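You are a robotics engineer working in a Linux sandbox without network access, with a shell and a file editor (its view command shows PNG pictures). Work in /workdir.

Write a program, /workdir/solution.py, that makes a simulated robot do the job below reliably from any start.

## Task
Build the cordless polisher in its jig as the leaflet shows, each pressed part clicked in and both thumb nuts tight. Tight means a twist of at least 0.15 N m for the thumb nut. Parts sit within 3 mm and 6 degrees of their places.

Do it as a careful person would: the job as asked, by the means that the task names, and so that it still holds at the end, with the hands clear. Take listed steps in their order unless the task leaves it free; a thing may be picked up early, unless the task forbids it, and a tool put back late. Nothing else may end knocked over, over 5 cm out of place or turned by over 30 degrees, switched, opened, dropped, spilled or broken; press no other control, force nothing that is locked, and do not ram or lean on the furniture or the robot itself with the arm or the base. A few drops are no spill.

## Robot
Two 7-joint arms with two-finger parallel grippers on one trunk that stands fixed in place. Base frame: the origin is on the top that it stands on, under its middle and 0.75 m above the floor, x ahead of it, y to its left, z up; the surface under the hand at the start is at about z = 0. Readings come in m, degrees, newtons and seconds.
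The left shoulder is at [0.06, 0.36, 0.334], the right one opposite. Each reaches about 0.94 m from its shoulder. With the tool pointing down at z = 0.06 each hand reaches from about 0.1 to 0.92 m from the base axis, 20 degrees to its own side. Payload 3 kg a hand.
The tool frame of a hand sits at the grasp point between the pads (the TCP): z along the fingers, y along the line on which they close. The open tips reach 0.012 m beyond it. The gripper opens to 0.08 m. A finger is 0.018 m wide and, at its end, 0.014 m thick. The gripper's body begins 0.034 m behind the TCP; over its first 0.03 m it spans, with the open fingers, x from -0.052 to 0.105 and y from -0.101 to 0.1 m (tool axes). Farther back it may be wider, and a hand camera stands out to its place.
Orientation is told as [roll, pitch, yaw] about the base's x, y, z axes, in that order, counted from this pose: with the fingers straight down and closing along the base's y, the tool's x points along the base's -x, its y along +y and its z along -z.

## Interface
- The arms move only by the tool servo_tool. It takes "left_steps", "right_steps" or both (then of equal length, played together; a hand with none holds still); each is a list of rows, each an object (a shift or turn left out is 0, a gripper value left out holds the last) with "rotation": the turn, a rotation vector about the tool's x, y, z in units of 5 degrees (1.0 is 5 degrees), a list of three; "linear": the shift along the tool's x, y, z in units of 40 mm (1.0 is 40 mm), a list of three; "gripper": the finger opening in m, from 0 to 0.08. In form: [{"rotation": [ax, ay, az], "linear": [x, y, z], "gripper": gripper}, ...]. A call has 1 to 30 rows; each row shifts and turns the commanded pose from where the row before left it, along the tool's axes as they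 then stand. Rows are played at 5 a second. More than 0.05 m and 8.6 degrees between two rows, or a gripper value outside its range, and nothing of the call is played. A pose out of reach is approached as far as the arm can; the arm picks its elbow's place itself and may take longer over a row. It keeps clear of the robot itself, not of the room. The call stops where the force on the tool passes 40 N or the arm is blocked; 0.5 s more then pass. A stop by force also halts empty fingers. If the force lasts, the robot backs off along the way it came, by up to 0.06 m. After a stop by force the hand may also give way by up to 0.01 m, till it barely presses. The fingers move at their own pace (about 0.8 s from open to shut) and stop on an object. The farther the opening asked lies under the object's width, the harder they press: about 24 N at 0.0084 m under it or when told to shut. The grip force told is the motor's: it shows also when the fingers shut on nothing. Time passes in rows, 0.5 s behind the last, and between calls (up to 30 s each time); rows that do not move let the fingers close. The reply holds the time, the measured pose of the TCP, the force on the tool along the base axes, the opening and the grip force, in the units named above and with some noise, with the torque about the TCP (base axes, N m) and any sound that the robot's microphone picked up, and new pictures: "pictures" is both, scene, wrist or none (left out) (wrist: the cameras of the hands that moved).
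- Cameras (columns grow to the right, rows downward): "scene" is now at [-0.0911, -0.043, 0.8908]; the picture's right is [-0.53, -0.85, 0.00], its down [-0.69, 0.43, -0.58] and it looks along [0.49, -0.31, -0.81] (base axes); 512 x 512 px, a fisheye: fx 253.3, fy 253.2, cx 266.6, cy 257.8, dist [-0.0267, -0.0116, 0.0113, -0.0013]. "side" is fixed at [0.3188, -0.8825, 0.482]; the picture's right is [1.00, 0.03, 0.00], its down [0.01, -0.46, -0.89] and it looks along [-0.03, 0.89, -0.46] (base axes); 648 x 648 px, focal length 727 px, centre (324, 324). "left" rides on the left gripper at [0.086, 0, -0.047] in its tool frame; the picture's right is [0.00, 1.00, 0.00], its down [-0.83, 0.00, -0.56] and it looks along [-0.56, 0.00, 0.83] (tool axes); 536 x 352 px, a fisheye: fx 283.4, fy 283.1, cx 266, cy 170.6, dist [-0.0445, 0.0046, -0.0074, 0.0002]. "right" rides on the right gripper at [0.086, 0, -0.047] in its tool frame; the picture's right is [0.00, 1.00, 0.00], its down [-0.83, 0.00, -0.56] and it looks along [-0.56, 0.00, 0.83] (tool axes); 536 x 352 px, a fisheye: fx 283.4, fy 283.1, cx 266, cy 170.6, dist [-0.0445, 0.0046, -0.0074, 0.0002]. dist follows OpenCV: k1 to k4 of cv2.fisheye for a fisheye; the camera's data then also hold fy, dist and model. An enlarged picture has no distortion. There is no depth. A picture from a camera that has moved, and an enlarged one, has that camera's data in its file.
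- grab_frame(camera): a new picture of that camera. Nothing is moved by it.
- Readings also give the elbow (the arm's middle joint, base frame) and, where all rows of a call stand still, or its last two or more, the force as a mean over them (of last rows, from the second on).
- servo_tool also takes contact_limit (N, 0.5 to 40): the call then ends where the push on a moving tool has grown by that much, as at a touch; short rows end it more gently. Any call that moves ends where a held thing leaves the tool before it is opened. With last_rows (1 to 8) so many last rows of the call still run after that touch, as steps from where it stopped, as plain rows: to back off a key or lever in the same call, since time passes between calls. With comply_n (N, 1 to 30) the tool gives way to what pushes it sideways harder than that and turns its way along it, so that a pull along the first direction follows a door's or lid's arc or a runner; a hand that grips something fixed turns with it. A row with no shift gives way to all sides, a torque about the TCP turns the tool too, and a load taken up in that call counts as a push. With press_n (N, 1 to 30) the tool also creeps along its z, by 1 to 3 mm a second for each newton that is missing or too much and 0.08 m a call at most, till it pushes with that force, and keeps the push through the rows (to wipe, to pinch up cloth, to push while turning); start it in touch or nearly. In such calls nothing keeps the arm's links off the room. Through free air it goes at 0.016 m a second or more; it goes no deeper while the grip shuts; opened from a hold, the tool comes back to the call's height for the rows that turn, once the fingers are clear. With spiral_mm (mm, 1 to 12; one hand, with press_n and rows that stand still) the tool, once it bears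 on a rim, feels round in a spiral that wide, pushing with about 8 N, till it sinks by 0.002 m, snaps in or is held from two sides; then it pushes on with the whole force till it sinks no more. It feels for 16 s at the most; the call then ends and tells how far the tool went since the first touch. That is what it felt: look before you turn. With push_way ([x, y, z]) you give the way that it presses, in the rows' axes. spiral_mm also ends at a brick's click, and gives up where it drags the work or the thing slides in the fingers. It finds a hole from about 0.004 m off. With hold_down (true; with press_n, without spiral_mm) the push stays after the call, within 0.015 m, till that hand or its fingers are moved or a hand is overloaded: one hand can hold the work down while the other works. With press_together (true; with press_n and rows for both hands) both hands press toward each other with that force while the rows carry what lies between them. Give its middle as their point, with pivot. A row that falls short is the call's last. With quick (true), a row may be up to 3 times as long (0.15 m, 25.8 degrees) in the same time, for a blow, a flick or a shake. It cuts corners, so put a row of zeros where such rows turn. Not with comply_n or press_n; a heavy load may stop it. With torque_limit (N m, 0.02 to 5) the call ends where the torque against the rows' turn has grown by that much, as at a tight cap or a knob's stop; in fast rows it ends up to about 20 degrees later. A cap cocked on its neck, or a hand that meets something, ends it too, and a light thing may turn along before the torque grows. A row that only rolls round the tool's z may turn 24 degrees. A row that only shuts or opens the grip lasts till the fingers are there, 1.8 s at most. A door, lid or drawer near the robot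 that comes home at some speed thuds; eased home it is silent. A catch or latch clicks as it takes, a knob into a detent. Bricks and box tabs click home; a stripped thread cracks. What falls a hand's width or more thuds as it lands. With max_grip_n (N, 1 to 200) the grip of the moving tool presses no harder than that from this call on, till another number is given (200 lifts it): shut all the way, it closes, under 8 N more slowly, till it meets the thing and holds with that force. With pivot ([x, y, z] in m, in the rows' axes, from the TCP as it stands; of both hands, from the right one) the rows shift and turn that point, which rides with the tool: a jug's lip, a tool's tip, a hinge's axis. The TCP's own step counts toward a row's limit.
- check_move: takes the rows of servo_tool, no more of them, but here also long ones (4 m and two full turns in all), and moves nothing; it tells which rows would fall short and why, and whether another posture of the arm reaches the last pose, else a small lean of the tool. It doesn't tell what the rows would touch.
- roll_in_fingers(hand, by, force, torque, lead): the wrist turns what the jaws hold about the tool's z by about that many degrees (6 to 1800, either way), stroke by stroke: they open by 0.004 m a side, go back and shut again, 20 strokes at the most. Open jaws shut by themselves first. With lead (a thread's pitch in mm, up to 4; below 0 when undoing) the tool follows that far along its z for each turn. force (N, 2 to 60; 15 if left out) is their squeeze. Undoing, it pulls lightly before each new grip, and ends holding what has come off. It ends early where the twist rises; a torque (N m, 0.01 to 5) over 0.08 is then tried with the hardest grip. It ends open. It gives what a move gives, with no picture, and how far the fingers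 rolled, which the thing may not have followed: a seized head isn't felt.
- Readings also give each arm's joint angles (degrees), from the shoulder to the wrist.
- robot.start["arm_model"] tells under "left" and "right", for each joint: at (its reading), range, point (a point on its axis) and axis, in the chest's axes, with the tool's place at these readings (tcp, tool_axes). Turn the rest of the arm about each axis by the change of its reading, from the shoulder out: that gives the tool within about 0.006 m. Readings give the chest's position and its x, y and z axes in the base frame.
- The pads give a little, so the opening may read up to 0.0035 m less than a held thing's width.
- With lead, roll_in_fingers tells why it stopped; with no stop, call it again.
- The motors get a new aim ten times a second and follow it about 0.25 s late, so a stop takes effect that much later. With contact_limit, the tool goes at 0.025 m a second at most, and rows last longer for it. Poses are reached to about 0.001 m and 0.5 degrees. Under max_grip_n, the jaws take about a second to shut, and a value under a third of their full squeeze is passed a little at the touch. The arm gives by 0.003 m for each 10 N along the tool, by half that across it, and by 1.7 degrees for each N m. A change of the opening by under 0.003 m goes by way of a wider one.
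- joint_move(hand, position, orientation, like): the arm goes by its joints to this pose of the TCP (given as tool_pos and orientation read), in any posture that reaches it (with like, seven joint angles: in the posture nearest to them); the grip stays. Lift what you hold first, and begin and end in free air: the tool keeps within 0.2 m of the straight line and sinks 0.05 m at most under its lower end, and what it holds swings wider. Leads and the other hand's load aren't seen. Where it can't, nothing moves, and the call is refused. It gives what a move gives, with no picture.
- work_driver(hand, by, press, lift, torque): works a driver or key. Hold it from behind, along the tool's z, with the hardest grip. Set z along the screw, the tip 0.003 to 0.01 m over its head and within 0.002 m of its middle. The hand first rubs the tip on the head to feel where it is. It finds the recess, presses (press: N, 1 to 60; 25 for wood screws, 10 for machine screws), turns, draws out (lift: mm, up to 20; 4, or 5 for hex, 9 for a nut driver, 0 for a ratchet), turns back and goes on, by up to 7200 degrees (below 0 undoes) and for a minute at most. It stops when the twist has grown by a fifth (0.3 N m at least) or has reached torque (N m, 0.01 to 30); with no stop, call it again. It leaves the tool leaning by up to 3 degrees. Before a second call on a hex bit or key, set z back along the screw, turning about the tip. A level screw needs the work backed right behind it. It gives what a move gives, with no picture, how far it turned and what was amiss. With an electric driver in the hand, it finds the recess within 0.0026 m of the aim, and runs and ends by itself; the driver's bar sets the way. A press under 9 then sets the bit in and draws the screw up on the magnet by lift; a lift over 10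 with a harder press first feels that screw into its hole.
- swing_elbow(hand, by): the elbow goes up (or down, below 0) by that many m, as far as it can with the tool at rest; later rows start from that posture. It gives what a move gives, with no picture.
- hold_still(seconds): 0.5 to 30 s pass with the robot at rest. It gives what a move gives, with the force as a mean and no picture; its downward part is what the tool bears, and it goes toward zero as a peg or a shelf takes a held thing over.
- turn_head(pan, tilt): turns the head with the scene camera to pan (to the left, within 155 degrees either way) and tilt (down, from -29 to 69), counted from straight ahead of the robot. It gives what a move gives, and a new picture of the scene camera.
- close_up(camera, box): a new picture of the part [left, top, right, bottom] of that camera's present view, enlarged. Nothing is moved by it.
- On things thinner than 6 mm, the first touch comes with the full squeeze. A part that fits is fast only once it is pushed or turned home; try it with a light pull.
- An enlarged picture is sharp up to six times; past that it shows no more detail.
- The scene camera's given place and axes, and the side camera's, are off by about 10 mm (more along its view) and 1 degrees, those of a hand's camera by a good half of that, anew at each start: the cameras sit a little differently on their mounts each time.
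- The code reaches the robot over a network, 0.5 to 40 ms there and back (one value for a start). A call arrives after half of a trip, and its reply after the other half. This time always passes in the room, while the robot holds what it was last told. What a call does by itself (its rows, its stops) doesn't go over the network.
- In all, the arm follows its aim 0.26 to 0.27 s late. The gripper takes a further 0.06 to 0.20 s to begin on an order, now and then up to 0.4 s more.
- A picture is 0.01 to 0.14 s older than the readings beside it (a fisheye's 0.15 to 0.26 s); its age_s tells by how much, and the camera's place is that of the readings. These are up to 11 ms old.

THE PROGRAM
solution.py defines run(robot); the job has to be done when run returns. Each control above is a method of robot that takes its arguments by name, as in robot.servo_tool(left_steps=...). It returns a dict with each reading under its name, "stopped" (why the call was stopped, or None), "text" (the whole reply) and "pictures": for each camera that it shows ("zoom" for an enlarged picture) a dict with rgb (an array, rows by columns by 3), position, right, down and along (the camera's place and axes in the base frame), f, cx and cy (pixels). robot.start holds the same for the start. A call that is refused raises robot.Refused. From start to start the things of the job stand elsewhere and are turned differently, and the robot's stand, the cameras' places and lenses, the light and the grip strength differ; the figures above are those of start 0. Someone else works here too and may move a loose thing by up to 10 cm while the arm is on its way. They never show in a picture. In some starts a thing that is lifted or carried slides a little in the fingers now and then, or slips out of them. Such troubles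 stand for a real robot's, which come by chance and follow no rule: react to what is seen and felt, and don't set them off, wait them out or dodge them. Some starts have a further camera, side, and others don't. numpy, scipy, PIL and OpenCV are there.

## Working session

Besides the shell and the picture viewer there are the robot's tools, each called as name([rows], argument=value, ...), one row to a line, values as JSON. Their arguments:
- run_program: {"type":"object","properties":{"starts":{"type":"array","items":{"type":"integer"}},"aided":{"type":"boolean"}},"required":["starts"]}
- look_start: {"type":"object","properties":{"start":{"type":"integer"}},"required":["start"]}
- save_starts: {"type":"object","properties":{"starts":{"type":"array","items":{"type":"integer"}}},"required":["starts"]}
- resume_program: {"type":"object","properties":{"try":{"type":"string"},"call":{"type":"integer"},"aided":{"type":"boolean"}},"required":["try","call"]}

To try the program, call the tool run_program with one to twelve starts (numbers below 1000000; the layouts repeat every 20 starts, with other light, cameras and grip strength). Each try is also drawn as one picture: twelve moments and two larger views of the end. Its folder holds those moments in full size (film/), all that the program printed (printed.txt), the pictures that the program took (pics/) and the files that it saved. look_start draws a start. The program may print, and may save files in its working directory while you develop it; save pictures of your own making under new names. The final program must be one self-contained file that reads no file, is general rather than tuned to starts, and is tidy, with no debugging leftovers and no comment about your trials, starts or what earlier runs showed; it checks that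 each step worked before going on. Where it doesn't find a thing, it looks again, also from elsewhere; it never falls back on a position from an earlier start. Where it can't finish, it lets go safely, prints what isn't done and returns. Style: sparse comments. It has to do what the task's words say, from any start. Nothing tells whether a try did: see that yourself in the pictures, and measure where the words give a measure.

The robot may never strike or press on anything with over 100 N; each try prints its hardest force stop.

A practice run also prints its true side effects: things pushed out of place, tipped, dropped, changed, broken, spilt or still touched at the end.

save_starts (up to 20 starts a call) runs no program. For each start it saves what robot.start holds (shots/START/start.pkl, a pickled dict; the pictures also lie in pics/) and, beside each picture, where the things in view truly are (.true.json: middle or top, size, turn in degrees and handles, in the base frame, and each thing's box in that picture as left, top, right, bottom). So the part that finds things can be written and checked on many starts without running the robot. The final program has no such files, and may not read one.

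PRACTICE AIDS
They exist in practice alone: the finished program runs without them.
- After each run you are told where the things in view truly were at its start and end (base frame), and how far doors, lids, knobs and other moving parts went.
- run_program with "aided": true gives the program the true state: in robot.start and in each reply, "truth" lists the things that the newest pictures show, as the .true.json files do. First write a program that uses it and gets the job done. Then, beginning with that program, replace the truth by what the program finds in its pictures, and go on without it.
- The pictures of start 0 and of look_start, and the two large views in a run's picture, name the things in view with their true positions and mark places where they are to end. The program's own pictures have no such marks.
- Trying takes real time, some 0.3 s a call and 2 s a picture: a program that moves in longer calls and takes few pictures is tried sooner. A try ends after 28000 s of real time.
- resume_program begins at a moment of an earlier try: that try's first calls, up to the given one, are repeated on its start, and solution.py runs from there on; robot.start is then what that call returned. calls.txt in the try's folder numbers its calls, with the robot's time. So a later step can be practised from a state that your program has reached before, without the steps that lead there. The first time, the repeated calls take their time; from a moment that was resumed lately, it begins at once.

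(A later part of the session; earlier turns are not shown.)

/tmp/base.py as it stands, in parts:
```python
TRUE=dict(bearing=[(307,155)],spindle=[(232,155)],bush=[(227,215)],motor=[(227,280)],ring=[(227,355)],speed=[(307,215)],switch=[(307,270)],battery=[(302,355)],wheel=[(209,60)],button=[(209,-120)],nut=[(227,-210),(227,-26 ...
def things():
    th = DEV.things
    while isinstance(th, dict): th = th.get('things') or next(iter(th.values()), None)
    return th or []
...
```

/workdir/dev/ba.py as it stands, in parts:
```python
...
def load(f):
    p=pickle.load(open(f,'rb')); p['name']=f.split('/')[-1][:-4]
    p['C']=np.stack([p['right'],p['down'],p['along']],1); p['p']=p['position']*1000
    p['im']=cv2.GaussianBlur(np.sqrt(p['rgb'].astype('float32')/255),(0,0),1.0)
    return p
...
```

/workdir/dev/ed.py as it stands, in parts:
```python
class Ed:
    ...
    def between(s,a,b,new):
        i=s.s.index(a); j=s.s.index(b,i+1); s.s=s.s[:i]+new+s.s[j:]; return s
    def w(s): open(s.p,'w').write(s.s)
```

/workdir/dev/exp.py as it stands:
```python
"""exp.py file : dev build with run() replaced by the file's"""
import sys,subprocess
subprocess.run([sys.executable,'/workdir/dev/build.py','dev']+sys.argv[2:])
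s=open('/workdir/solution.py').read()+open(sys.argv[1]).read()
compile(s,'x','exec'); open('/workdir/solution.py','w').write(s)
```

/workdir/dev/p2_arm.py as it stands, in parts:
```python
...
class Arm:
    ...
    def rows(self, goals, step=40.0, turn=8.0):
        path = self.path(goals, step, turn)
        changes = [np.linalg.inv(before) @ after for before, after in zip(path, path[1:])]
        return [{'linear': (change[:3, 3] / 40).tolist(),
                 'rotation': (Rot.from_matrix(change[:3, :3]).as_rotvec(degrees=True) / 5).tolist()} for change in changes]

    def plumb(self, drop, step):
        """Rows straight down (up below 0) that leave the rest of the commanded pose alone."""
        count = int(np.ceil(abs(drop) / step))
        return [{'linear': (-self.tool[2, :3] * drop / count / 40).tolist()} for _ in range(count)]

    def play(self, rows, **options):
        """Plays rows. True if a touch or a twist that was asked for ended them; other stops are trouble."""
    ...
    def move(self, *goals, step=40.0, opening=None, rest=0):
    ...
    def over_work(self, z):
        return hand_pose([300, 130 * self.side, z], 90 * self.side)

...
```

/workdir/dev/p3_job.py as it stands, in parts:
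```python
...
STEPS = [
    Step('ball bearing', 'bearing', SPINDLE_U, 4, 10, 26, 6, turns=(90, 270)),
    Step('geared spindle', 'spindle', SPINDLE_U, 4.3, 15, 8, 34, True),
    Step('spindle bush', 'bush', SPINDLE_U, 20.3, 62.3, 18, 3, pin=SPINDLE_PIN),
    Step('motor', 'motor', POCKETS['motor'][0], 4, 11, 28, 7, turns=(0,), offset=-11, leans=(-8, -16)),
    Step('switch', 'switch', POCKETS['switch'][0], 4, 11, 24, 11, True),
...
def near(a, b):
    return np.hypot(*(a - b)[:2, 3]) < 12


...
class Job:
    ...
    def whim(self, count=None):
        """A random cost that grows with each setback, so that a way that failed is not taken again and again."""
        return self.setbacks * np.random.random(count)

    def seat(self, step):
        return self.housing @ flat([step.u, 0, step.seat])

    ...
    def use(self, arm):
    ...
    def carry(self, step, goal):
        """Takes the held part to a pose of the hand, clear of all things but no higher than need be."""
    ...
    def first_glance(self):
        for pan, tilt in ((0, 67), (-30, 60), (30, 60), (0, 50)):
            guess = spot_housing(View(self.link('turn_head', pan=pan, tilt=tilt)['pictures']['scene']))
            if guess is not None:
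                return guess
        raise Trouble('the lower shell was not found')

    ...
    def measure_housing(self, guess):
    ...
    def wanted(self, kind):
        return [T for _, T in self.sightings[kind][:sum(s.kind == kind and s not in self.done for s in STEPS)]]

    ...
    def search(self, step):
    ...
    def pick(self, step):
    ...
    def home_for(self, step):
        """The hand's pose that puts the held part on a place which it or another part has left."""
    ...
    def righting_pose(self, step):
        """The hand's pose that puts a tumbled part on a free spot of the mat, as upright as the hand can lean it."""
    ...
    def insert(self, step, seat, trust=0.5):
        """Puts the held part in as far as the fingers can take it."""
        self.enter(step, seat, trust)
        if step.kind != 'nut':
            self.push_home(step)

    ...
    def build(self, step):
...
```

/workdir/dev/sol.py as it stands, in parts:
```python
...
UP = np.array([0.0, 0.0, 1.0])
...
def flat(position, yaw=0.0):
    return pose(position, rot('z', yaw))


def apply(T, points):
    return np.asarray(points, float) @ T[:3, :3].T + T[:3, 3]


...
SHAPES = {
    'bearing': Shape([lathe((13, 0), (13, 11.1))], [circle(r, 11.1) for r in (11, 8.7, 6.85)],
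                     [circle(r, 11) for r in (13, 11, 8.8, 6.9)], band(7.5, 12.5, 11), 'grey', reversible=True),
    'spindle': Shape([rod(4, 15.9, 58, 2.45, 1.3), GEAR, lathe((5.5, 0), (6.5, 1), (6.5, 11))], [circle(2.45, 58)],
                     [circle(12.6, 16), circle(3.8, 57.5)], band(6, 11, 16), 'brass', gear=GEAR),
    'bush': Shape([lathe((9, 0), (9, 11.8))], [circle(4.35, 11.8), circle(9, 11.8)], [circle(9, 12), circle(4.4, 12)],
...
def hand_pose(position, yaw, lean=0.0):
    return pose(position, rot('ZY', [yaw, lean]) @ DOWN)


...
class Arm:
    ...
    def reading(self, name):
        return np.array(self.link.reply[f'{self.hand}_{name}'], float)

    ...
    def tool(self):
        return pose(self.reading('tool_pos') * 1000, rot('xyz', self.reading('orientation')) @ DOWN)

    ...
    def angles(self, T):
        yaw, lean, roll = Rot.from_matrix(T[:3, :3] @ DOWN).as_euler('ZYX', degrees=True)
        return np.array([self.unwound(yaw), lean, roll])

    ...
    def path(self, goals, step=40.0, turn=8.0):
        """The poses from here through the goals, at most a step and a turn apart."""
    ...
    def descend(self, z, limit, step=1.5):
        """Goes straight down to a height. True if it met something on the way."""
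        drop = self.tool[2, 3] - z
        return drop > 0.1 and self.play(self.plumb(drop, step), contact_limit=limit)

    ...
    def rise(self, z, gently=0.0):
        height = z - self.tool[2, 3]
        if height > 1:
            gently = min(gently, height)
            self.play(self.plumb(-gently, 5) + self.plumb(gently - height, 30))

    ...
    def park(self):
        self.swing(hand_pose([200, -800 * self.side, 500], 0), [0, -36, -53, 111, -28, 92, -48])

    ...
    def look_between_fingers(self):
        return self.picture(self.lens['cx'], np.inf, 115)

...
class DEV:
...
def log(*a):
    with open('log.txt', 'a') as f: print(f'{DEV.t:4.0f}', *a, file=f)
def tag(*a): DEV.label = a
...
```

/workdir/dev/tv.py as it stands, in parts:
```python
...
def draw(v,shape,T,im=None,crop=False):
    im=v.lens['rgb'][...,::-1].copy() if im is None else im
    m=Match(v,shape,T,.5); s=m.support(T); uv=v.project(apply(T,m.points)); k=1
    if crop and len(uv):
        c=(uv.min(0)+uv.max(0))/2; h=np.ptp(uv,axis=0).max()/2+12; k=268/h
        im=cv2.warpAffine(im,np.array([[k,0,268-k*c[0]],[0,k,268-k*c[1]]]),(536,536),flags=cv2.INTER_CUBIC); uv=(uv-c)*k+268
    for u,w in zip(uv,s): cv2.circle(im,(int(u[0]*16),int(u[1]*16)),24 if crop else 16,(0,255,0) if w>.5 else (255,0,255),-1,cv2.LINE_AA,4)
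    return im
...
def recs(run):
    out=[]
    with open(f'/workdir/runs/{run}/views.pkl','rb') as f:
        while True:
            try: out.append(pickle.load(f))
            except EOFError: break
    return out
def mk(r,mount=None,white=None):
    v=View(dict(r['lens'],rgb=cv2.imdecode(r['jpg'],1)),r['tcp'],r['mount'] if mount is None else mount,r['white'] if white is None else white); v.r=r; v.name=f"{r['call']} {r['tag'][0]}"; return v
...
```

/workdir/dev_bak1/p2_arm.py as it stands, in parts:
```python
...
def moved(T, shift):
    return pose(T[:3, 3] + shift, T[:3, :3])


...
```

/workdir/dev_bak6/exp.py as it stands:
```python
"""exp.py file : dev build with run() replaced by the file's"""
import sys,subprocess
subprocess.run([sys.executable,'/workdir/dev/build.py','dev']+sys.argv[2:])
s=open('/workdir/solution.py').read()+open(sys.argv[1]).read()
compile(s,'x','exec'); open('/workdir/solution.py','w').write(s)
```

```bash
cd /workdir/dev; cat tv.py; cat ed.py; cat > /tmp/sp1.py <<'E'
import sys,glob,pickle; sys.path.insert(0,'/workdir/dev')
from tv import *
out=[]
for d in sorted(glob.glob('/workdir/runs/0[23][0-9]_start*')):
    try: R=recs(d)
    except Exception as e: continue
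    for r in R:
        if r['tag'] and r['tag'][0]=='hold' and r['tag'][1]=='spindle': r['run']=d.split('/')[-1]; out.append(r)
print(len(out), [r['run'] for r in out])
pickle.dump(out,open('/workdir/dev/spholds.pkl','wb'))
E
python /tmp/sp1.py
```

```text
import sys,glob,pickle,time; sys.path.insert(0,'/workdir/dev')
from p1_vision import *
from mont import mont
np.set_printoptions(suppress=True,precision=2,linewidth=200)
def ld(f,mount=np.zeros(6),white=None):
    p=pickle.load(open(f,'rb')); t=p.get('tcp'); 
    if t is not None and abs(t).max()<5: t=t*1000
    v=View(p,t,mount,white); v.name=f.split('/')[-1][:-4]; return v
def desc(T): return f"{T[:3,3]} {heading(T):.2f}"
def draw(v,shape,T,im=None,crop=False):
    im=v.lens['rgb'][...,::-1].copy() if im is None else im
    m=Match(v,shape,T,.5); s=m.support(T); uv=v.project(apply(T,m.points)); k=1
    if crop and len(uv):
        c=(uv.min(0)+uv.max(0))/2; h=np.ptp(uv,axis=0).max()/2+12; k=268/h
        im=cv2.warpAffine(im,np.array([[k,0,268-k*c[0]],[0,k,268-k*c[1]]]),(536,536),flags=cv2.INTER_CUBIC); uv=(uv-c)*k+268
    for u,w in zip(uv,s): cv2.circle(im,(int(u[0]*16),int(u[1]*16)),24 if crop else 16,(0,255,0) if w>.5 else (255,0,255),-1,cv2.LINE_AA,4)
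    return im
TRUE=dict(bearing=(307,155),spindle=(232,155),bush=(227,215),motor=(227,280),ring=(227,355),speed=(307,215),switch=(307,270),battery=(302,355),wheel=(209,60),button=(209,-120),nut=(227,-210),nut2=(227,-265),plate=(230,-345),pad=(230,-430),lid=(316,-327))
def recs(run):
    out=[]
    with open(f'/workdir/runs/{run}/views.pkl','rb') as f:
        while True:
            try: out.append(pickle.load(f))
            except EOFError: break
    return out
def mk(r,mount=None,white=None):
    v=View(dict(r['lens'],rgb=cv2.imdecode(r['jpg'],1)),r['tcp'],r['mount'] if mount is None else mount,r['white'] if white is None else white); v.r=r; v.name=f"{r['call']} {r['tag'][0]}"; return v
def bgr(v): return v.lens['rgb'][...,::-1].copy()
def dataset(kinds=None):
    """kind -> [(view, true pose)] of loose parts"""
    C=pickle.load(open('/workdir/dev/cal3.pkl','rb')); C4=pickle.load(open('/workdir/dev/cal4.pkl','rb')); D={k:[] for k in SHAPES}
    for f in sorted(glob.glob('/workdir/runs/006_start0/[RL]_*_[ab].pkl')):
        h,n,ab=f.split('/')[-1][:-4].split('_'); k='lid' if n[:3]=='top' else n
        D[k].append((ld(f,C[h][0],C[h][2]),flat(np.r_[TRUE[k],6],90)))
    for s in (1,2,3,4):
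        nuts=0
        for r in recs(f'021_start{s}'):
            if r['tag'][0]=='inspect' and (s,r['hand'])!=(4,'right'):
                k=r['tag'][1]; key=k
                if k=='nut': key='nut2' if nuts else 'nut'; nuts+=1
                D[k].append((mk(r,C4[s,r['hand']][0]),flat(np.r_[TRUE[key],6],90)))
    return D
class Ed:
    def __init__(s,f): s.p='/workdir/dev/'+f; s.s=open(s.p).read()
    def r(s,a,b,n=1):
        assert s.s.count(a)>=1,('missing',a[:80]); assert n==0 or s.s.count(a)==n,('count',s.s.count(a),a[:80])
        s.s=s.s.replace(a,b); return s
    def between(s,a,b,new):
        i=s.s.index(a); j=s.s.index(b,i+1); s.s=s.s[:i]+new+s.s[j:]; return s
    def w(s): open(s.p,'w').write(s.s)
0 []
```

```bash
cd /workdir/dev; sed -i 's/R=recs(d)/R=recs(d.split("\/")[-1])/' /tmp/sp1.py; python /tmp/sp1.py; cat mont.py; cat > /tmp/sp2.py <<'E'
import sys,glob,pickle; sys.path.insert(0,'/workdir/dev')
from tv import *
R=pickle.load(open('/workdir/dev/spholds.pkl','rb'))
sel=[r for r in R if r['run']=='035_start5'][:2]+[r for r in R if r['run'] in('035_start4','033_start50','033_start51','033_start52')][:4]
ims=[]
for r in sel:
    v=mk(r); ims.append(draw(v,SHAPES['spindle'],v.tool@r['tag'][2]))
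    print(r['run'], ims[-1].shape)
cv2.imwrite('/tmp/m.png',np.vstack([np.hstack(ims[:3]),np.hstack(ims[3:6])]))
E
python /tmp/sp2.py
```

```text
82 ['021_start1', '021_start2', '021_start3', '021_start4', '022_start10', '022_start10', '022_start11', '022_start11', '022_start12', '022_start12', '022_start6', '022_start6', '022_start7', '022_start7', '022_start8', '022_start8', '022_start9', '022_start9', '024_start13', '024_start14', '025_start16', '025_start17', '025_start18', '025_start19', '025_start20', '025_start21', '025_start22', '025_start23', '025_start24', '025_start25', '028_start15', '028_start19', '028_start27', '028_start28', '028_start29', '028_start30', '028_start31', '028_start32', '028_start33', '028_start34', '028_start35', '028_start36', '030_start27', '030_start37', '030_start38', '030_start39', '030_start40', '030_start41', '030_start42', '030_start43', '030_start44', '030_start45', '030_start47', '030_start48', '032_start10', '032_start10', '032_start11', '032_start12', '032_start3', '032_start5', '032_start6', '032_start7', '032_start8', '032_start9', '033_start49', '033_start50', '033_start51', '033_start52', '033_start53', '033_start54', '033_start55', '033_start56', '033_start57', '033_start58', '033_start59', '033_start60', '035_start10', '035_start11', '035_start4', '035_start5', '035_start5', '035_start6']
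import sys,cv2,numpy as np
def mont(files,out,cols=4,size=400,labels=None):
    ims=[]
    for i,f in enumerate(files):
        im=cv2.imread(f) if isinstance(f,str) else f
        s=size/max(im.shape[:2]); im=cv2.resize(im,None,fx=s,fy=s,interpolation=cv2.INTER_AREA)
        c=np.zeros((size,size,3),'uint8'); c[:im.shape[0],:im.shape[1]]=im[:size,:size]
        t=labels[i] if labels else (f.split('/')[-1][:-4] if isinstance(f,str) else '')
        cv2.putText(c,t,(4,14),0,.45,(0,255,255),1,cv2.LINE_AA); ims.append(c)
    while len(ims)%cols: ims.append(np.zeros_like(ims[0]))
    cv2.imwrite(out,np.vstack([np.hstack(ims[i:i+cols]) for i in range(0,len(ims),cols)]))
if __name__=='__main__':
    mont(sys.argv[4:],sys.argv[1],int(sys.argv[2]),int(sys.argv[3]))
035_start5 (536, 536, 3)
035_start5 (536, 536, 3)
033_start50 (536, 536, 3)
033_start51 (536, 536, 3)
033_start52 (536, 536, 3)
035_start4 (536, 536, 3)
```

View /tmp/m.png

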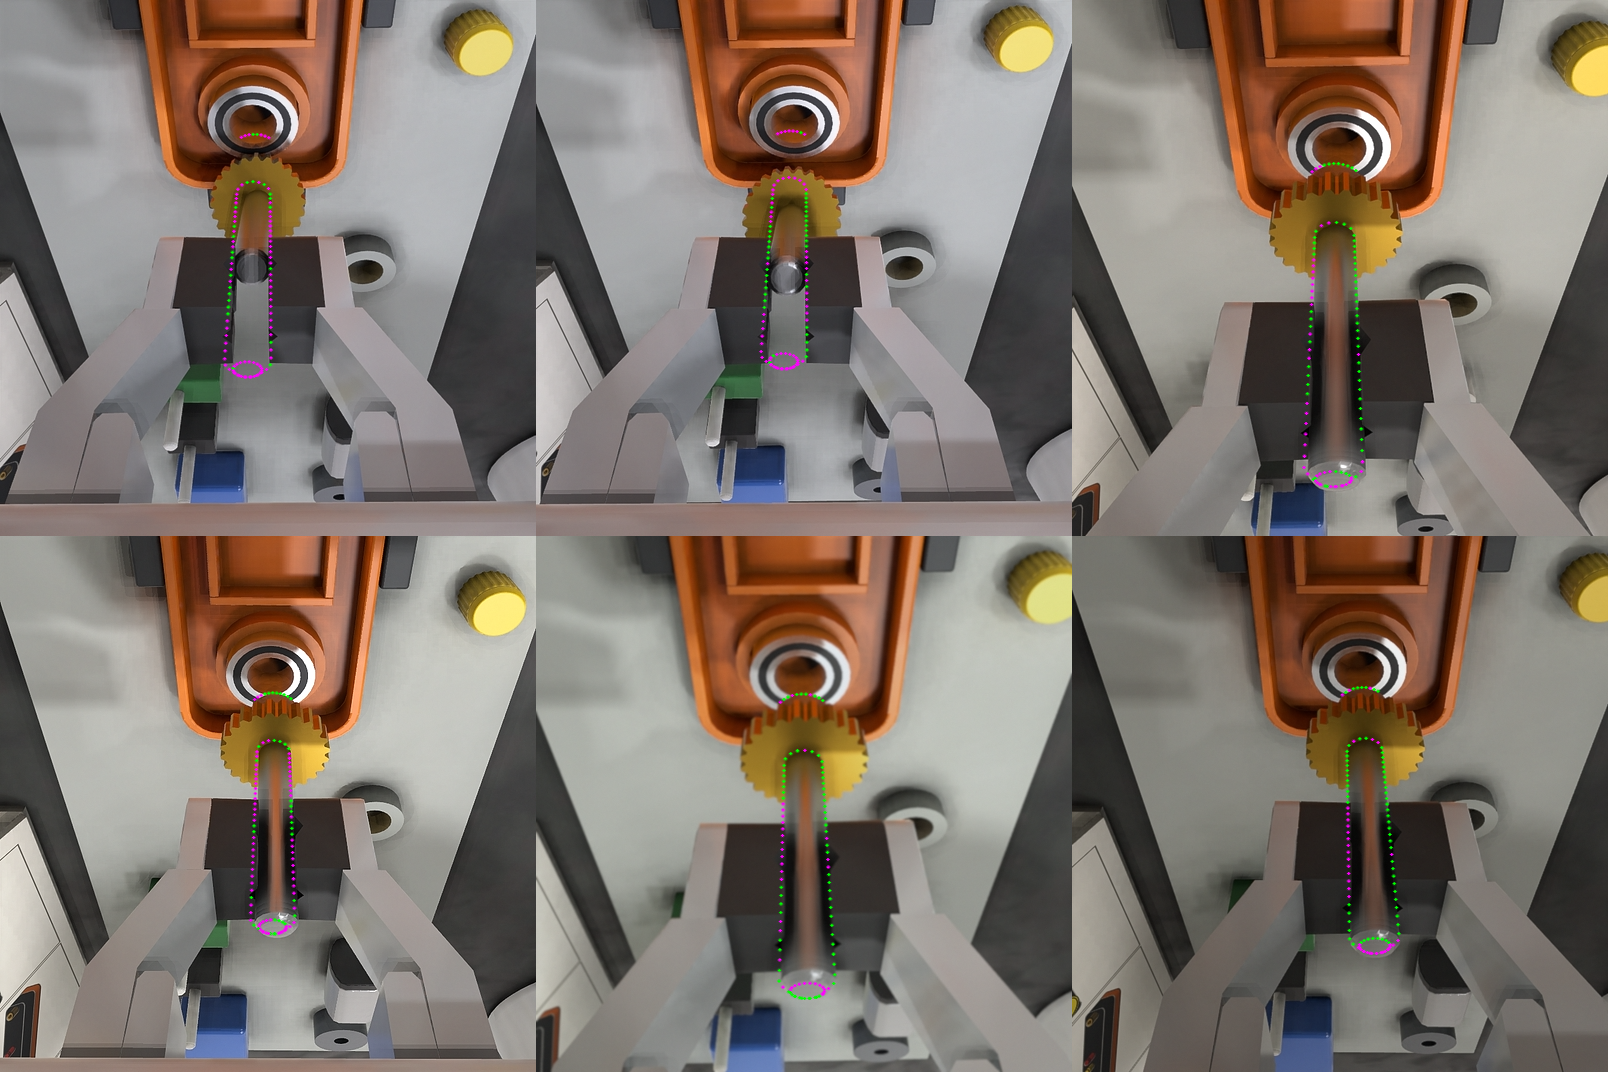

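```bash
cd /workdir; cp -r dev dev_bak7 2>/dev/null; cd dev; cat > /tmp/e1.py <<'E'
from ed import Ed
e=Ed('p3_job.py')
e.r("for first in (2, 3))","for first in (1, 2))")
e.r("leans=(-8, -16))","leans=(-16, -8))")
e.r("yield abs(lean) / 4 + 25 * cant + (lift and 10 + lift), tool,","yield abs(lean - step.leans[0]) / 4 + 25 * cant + (lift and 10 + lift), tool,")
e.r("""                options.append((cost + self.whim(), tool, width + spare, poor))
""","""                cost += 5 * sum(near(tool, other) and abs(tool - other)[:3, :3].max() < 0.3 for other in self.failed)
                options.append((cost, tool, width + spare, poor))
""")
e.r("""            tool, opening, poor = choice
            arm.move(""","""            tool, opening, poor = choice
            self.failed.append(tool)
            arm.move(""")
e.r("""        log('   grip', (arm.tool""","""        if arm.gap > 4:
            self.failed.clear()
        log('   grip', (arm.tool""")
e.r("""        self.setbacks = 0

    @property""","""        self.failed = []      # grasps that came to nothing
        self.setbacks = 0

    @property""")
e.between("    def whim(self","    def seat(self","")
e.r("self.whim(len(spots))","self.setbacks * np.random.random(len(spots))")
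e.r("""        goal = self.righting_pose(step) if righting else self.home_for(step)
        if goal is not None:""","""        goal = None if righting else self.home_for(step)
        goal = self.righting_pose(step) if goal is None else goal
        if goal is not None:""")
e.r("yield max(left - max(now - 90, 15), 0) / 2.5 + drop / 2","yield max(left - max(now - 90, 15), 0) / 2.5 + left / 15 + drop / 2")
e.w()
e=Ed('p2_arm.py')
e.r("""            self.play(self.plumb(-gently, 5) + self.plumb(gently - height, 30))
""","""            self.play(self.plumb(-gently, 5) + self.plumb(gently - height, 30))
        height, way = z - self.tool[2, 3], (self.over_work(z) - self.tool)[:3, 3] * [1, 1, 0]
        if height > 10:  # folded up or stretched out, the arm only gets higher on a slant
            log('   SLANT', self.tool[:3, 3], height)  #DEV
            self.play(self.rows([moved(self.tool, height * (UP + 0.7 * way / max(np.linalg.norm(way), 1)))], 20))
""")
e.w()
E
python /tmp/e1.py; grep -n "whim" p3_job.py; sed -n '/== geared/,$p;/was found to take/q' ../runs/035_start5/log.txt | head -0; grep -v "cand\|settle" ../runs/035_start5/log.txt | sed -n '42,70p' | cut -c1-200; cat /tmp/drop.py
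```

```text
112:    def whim(self, count=None):
494:                options.append((cost + self.whim(), tool, width + spare, poor))
584:        costs = spacing(spots, arm.tool[:3, 3]) / 100 + np.maximum(0, 35 - space) / 5 + self.whim(len(spots))
 179 TROUBLE the hand slid off while feeling for the hole
 179    plan [120.   0.] [231.66 155.08  52.4 ] False 22.0 tried 0 room 12.0
 179    carry [26, 26, 26, 26, 23, 20, 20] x [275. 249. 231.] 1.00
 189    set down [-0.14 -0.52  1.56] [ 0.2  0.1 -0.3]
 210      tumbled search
 210    hunt [232. 155.] 55 0.58 [217.84 178.8   16.18] -10.68 tilt 82.4 TRUE-off [ 0.47 -0.09 -1.02] yaw -155.0 tilt 93
 255      tumbled search
 255    hunt [233. 154.] 20 0.63 [217.68 179.05  10.85] -149.88 tilt 89.1 TRUE-off [ 0.58 -0.07  7.69] yaw -155.0 tilt 93
 297    SHORT [ 3.82  0.8  -1.05] [ 55.7  19.8  11.6 126.2  -6.6  34.5  -6.1] ['t: 297.4']
 312      tumbled search
 312    hunt [272. 171.] 55 0.66 [217.98 179.38  20.11] 141.29 tilt 95.8 TRUE-off [ 0.99 -0.17  1.82] yaw -155.0 tilt 93
 359      tumbled search
 359    hunt [232. 154.] 20 0.62 [218.82 176.73  12.15] -102.60 tilt 81.6 TRUE-off [-0.51  1.92  2.64] yaw -155.0 tilt 93
 409      tumbled search
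 409    hunt [172. 171.] 55 0.73 [218.22 179.55  17.71] -92.88 tilt 86.9 TRUE-off [ 0.61 -0.3  -0.28] yaw -155.0 tilt 93
 432    housing 0.72 [271.91 -29.24   6.2 ] 89.94
 432    plan [120. -20.] [236.28 147.38  28.71] True 22.5 tried 0 room 0.9
 441    grip [1.22 0.72 1.29] gap 6.7 26.4
 441 TROUBLE the geared spindle has to be turned up
 441    righting [307.   159.    46.13] [234.55  55.  ] left 12 drop 0 refused 0
 441    carry [18, 19, 24, 24, 24, 24, 25, 26, 26, 26, 24, 21, 22, 22, 22, 22, 22, 43, 43, 28] x [238. 276. 307.] 1.00
 454    set down [-0.9   0.5  -1.03] [-0.5 -0.8 -0.7]
 480      tumbled search
 480    hunt [308. 161.] 55 0.78 [313.03 168.66  22.95] -154.33 tilt 103.0 TRUE-off [-0.62 -0.77 -0.42] yaw -58.0 tilt 103
 493    housing 0.73 [271.9  -29.73   6.2 ] 89.94
 506 TROUBLE no way was found to take the geared spindle
 531      tumbled search
 531    hunt [313. 169.] 55 0.56 [344.46 203.6    9.5 ] 149.79 tilt 62.0 TRUE-off [-113.78    7.71   -0.27] yaw -90.0 tilt 0
 560      tumbled search

TRUE=dict(bearing=[(307,155)],spindle=[(232,155)],bush=[(227,215)],motor=[(227,280)],ring=[(227,355)],speed=[(307,215)],switch=[(307,270)],battery=[(302,355)],wheel=[(209,60)],button=[(209,-120)],nut=[(227,-210),(227,-265)],plate=[(230,-345)],pad=[(230,-430)],lid=[(316,-327)])
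def things():
    th = DEV.things
    while isinstance(th, dict): th = th.get('things') or next(iter(th.values()), None)
    return th or []
def quick_begin(job):
    for arm in job.arms: arm.rise(420)
    job.arms[1].park()
    guess = job.first_glance()
    for arm in job.arms:
        job.use(arm); job.measure_housing(guess if job.housing is None else job.housing)
    for k, ps in TRUE.items():
        job.sightings[k] = [(0.95, flat([*p, job.mat], 90)) for p in ps]
    job.homes = {kind: job.wanted(kind) for kind in SHAPES}
_play, _carry = Arm.play, Job.carry
INJ = dict(on=False, armed=False)
def play(self, rows, **o):
    if INJ['on'] and len(rows) > 6 and any(abs(np.array(r.get('linear', [0, 0, 0]))[:2]).max() > 0.2 for r in rows):
        INJ['on'] = INJ['armed'] = False
        k = int(INJ['rng'].integers(0, len(rows) - 1))
        rows = rows[:k] + [dict(rows[k], gripper=min(self.gap + 12, 80) / 1000)] + rows[k + 1:k + 3]
        _play(self, rows); self.link.events.add('left the tool')
        log('   DROP row', k, self.tool[:3, 3])
        raise Trouble('injected: the held thing left the tool')
    return _play(self, rows, **o)
def carry(self, step, goal):
    INJ['on'] = INJ['armed']
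    try: _carry(self, step, goal)
    finally: INJ['on'] = False
Arm.play, Job.carry = play, carry
def true_of(job, step, near_to):
    th = [t for t in things() if t['name'] in step.name]
    return min(th, key=lambda t: np.linalg.norm(np.array(t['centre'][:2]) * 1000 - near_to[:2])) if th else NoneTraceback (most recent call last):
  File "/tmp/e1.py", line 1, in <module>
    from ed import Ed
ModuleNotFoundError: No module named 'ed'
```

```bash
cd /workdir/dev; PYTHONPATH=. python /tmp/e1.py; cat /tmp/base.py > /tmp/x2.py; cat >> /tmp/x2.py <<'E'
def right_begin(job):
    for arm in job.arms: arm.rise(420)
    job.arms[0].park()
    guess = job.first_glance()
    job.use(job.arms[1]); job.measure_housing(guess)
    for k, ps in TRUE.items():
        job.sightings[k] = [(0.95, flat([*p, job.mat], 90)) for p in ps]
    job.homes = {kind: job.wanted(kind) for kind in SHAPES}
def tru(job, label):
    tag('hold2', 'spindle', label); job.arm.look_between_fingers()
    t = [t for t in things() if 'spindle' == t['name'] or 'geared' in t['name']]
    if not t: return log('  ', label, 'unseen', [t['name'] for t in things()])
    t = t[0]; a = job.arm
    log('  ', label, 'centre in tool', apply(np.linalg.inv(a.tool), np.array(t['centre']) * 1000), 'z %.1f' % (t['centre'][2] * 1000), 'tilt', t['tilt'], 'lean %.0f' % a.angles(a.tool)[1], 'gap %.1f' % a.gap, a.reading('gripper_force'), a.reading('force'))
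def run(robot):
    import os, re
    job = Job(robot); right_begin(job); arm = job.arm
    n = int(re.search(r'start(\d+)', os.getcwd())[1]) % 12
    step = STEPS[1]
    if n < 6:
        depth, N = [(5, 1), (5, 2), (8, 1), (8, 2), (5, 4), (11, 1)][n]
        log('== gravity', depth, N)
        step.tip = 58 - depth
        job.pick(step); tru(job, 'gripped')
        arm.move(moved(arm.tool, [0, 0, 25]), step=8)
        at = np.array([275, 130, 6 + 58 + 45.]); yaw = 200
        arm.move(hand_pose(at, yaw), step=20, rest=2); tru(job, 'lifted')
        arm.move(hand_pose(at, yaw, 45), rest=2); tru(job, 'leaned')
        arm.play([{'gripper': 0}, {}, {}, {}, {}], max_grip_n=N); tru(job, 'eased')
        for lean in (55, 0, -30, 0):
            arm.move(hand_pose(at, yaw, lean), rest=2); tru(job, 'lean')
        arm.play([{'gripper': 0}, {}, {}], max_grip_n=200); tru(job, 'firm')
    else:
        N, press, ang = [(200, 6, 25), (8, 4, 25), (4, 3, 25), (8, 6, 35), (4, 3, 35), (15, 8, 25)][n - 6]
        log('== friction', N, press, ang)
        job.build(STEPS[0])
        job.pick(step)
        yaw = 235
        goal = hand_pose([0, 0, 0], yaw, ang)
        goal = moved(goal, np.array([307, 150, job.mat + 12]) - (goal @ job.held)[:3, 3])
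        job.carry(step, goal); tru(job, 'leaned')
        arm.descend(goal[2, 3] - 14, 3); tru(job, 'touch')
        arm.play([{'gripper': 0}, {}, {}], max_grip_n=N)
        foot = (arm.tool @ job.held)[:3, 3]; way = (foot - arm.tool[:3, 3]) * [1, 1, 0]
        for k in range(2):
            arm.play([{}] * 2 + arm.rows([moved(arm.tool, way * 0.55)], 2), press_n=press, push_way=(-arm.tool[2, :3]).tolist()); tru(job, 'dragged')
        arm.play([{'gripper': 0.022}], max_grip_n=200); arm.rise(110); tru(job, 'released')
    arm.rise(200)
E
python exp.py /tmp/x2.py
```

```text
(no output)
```

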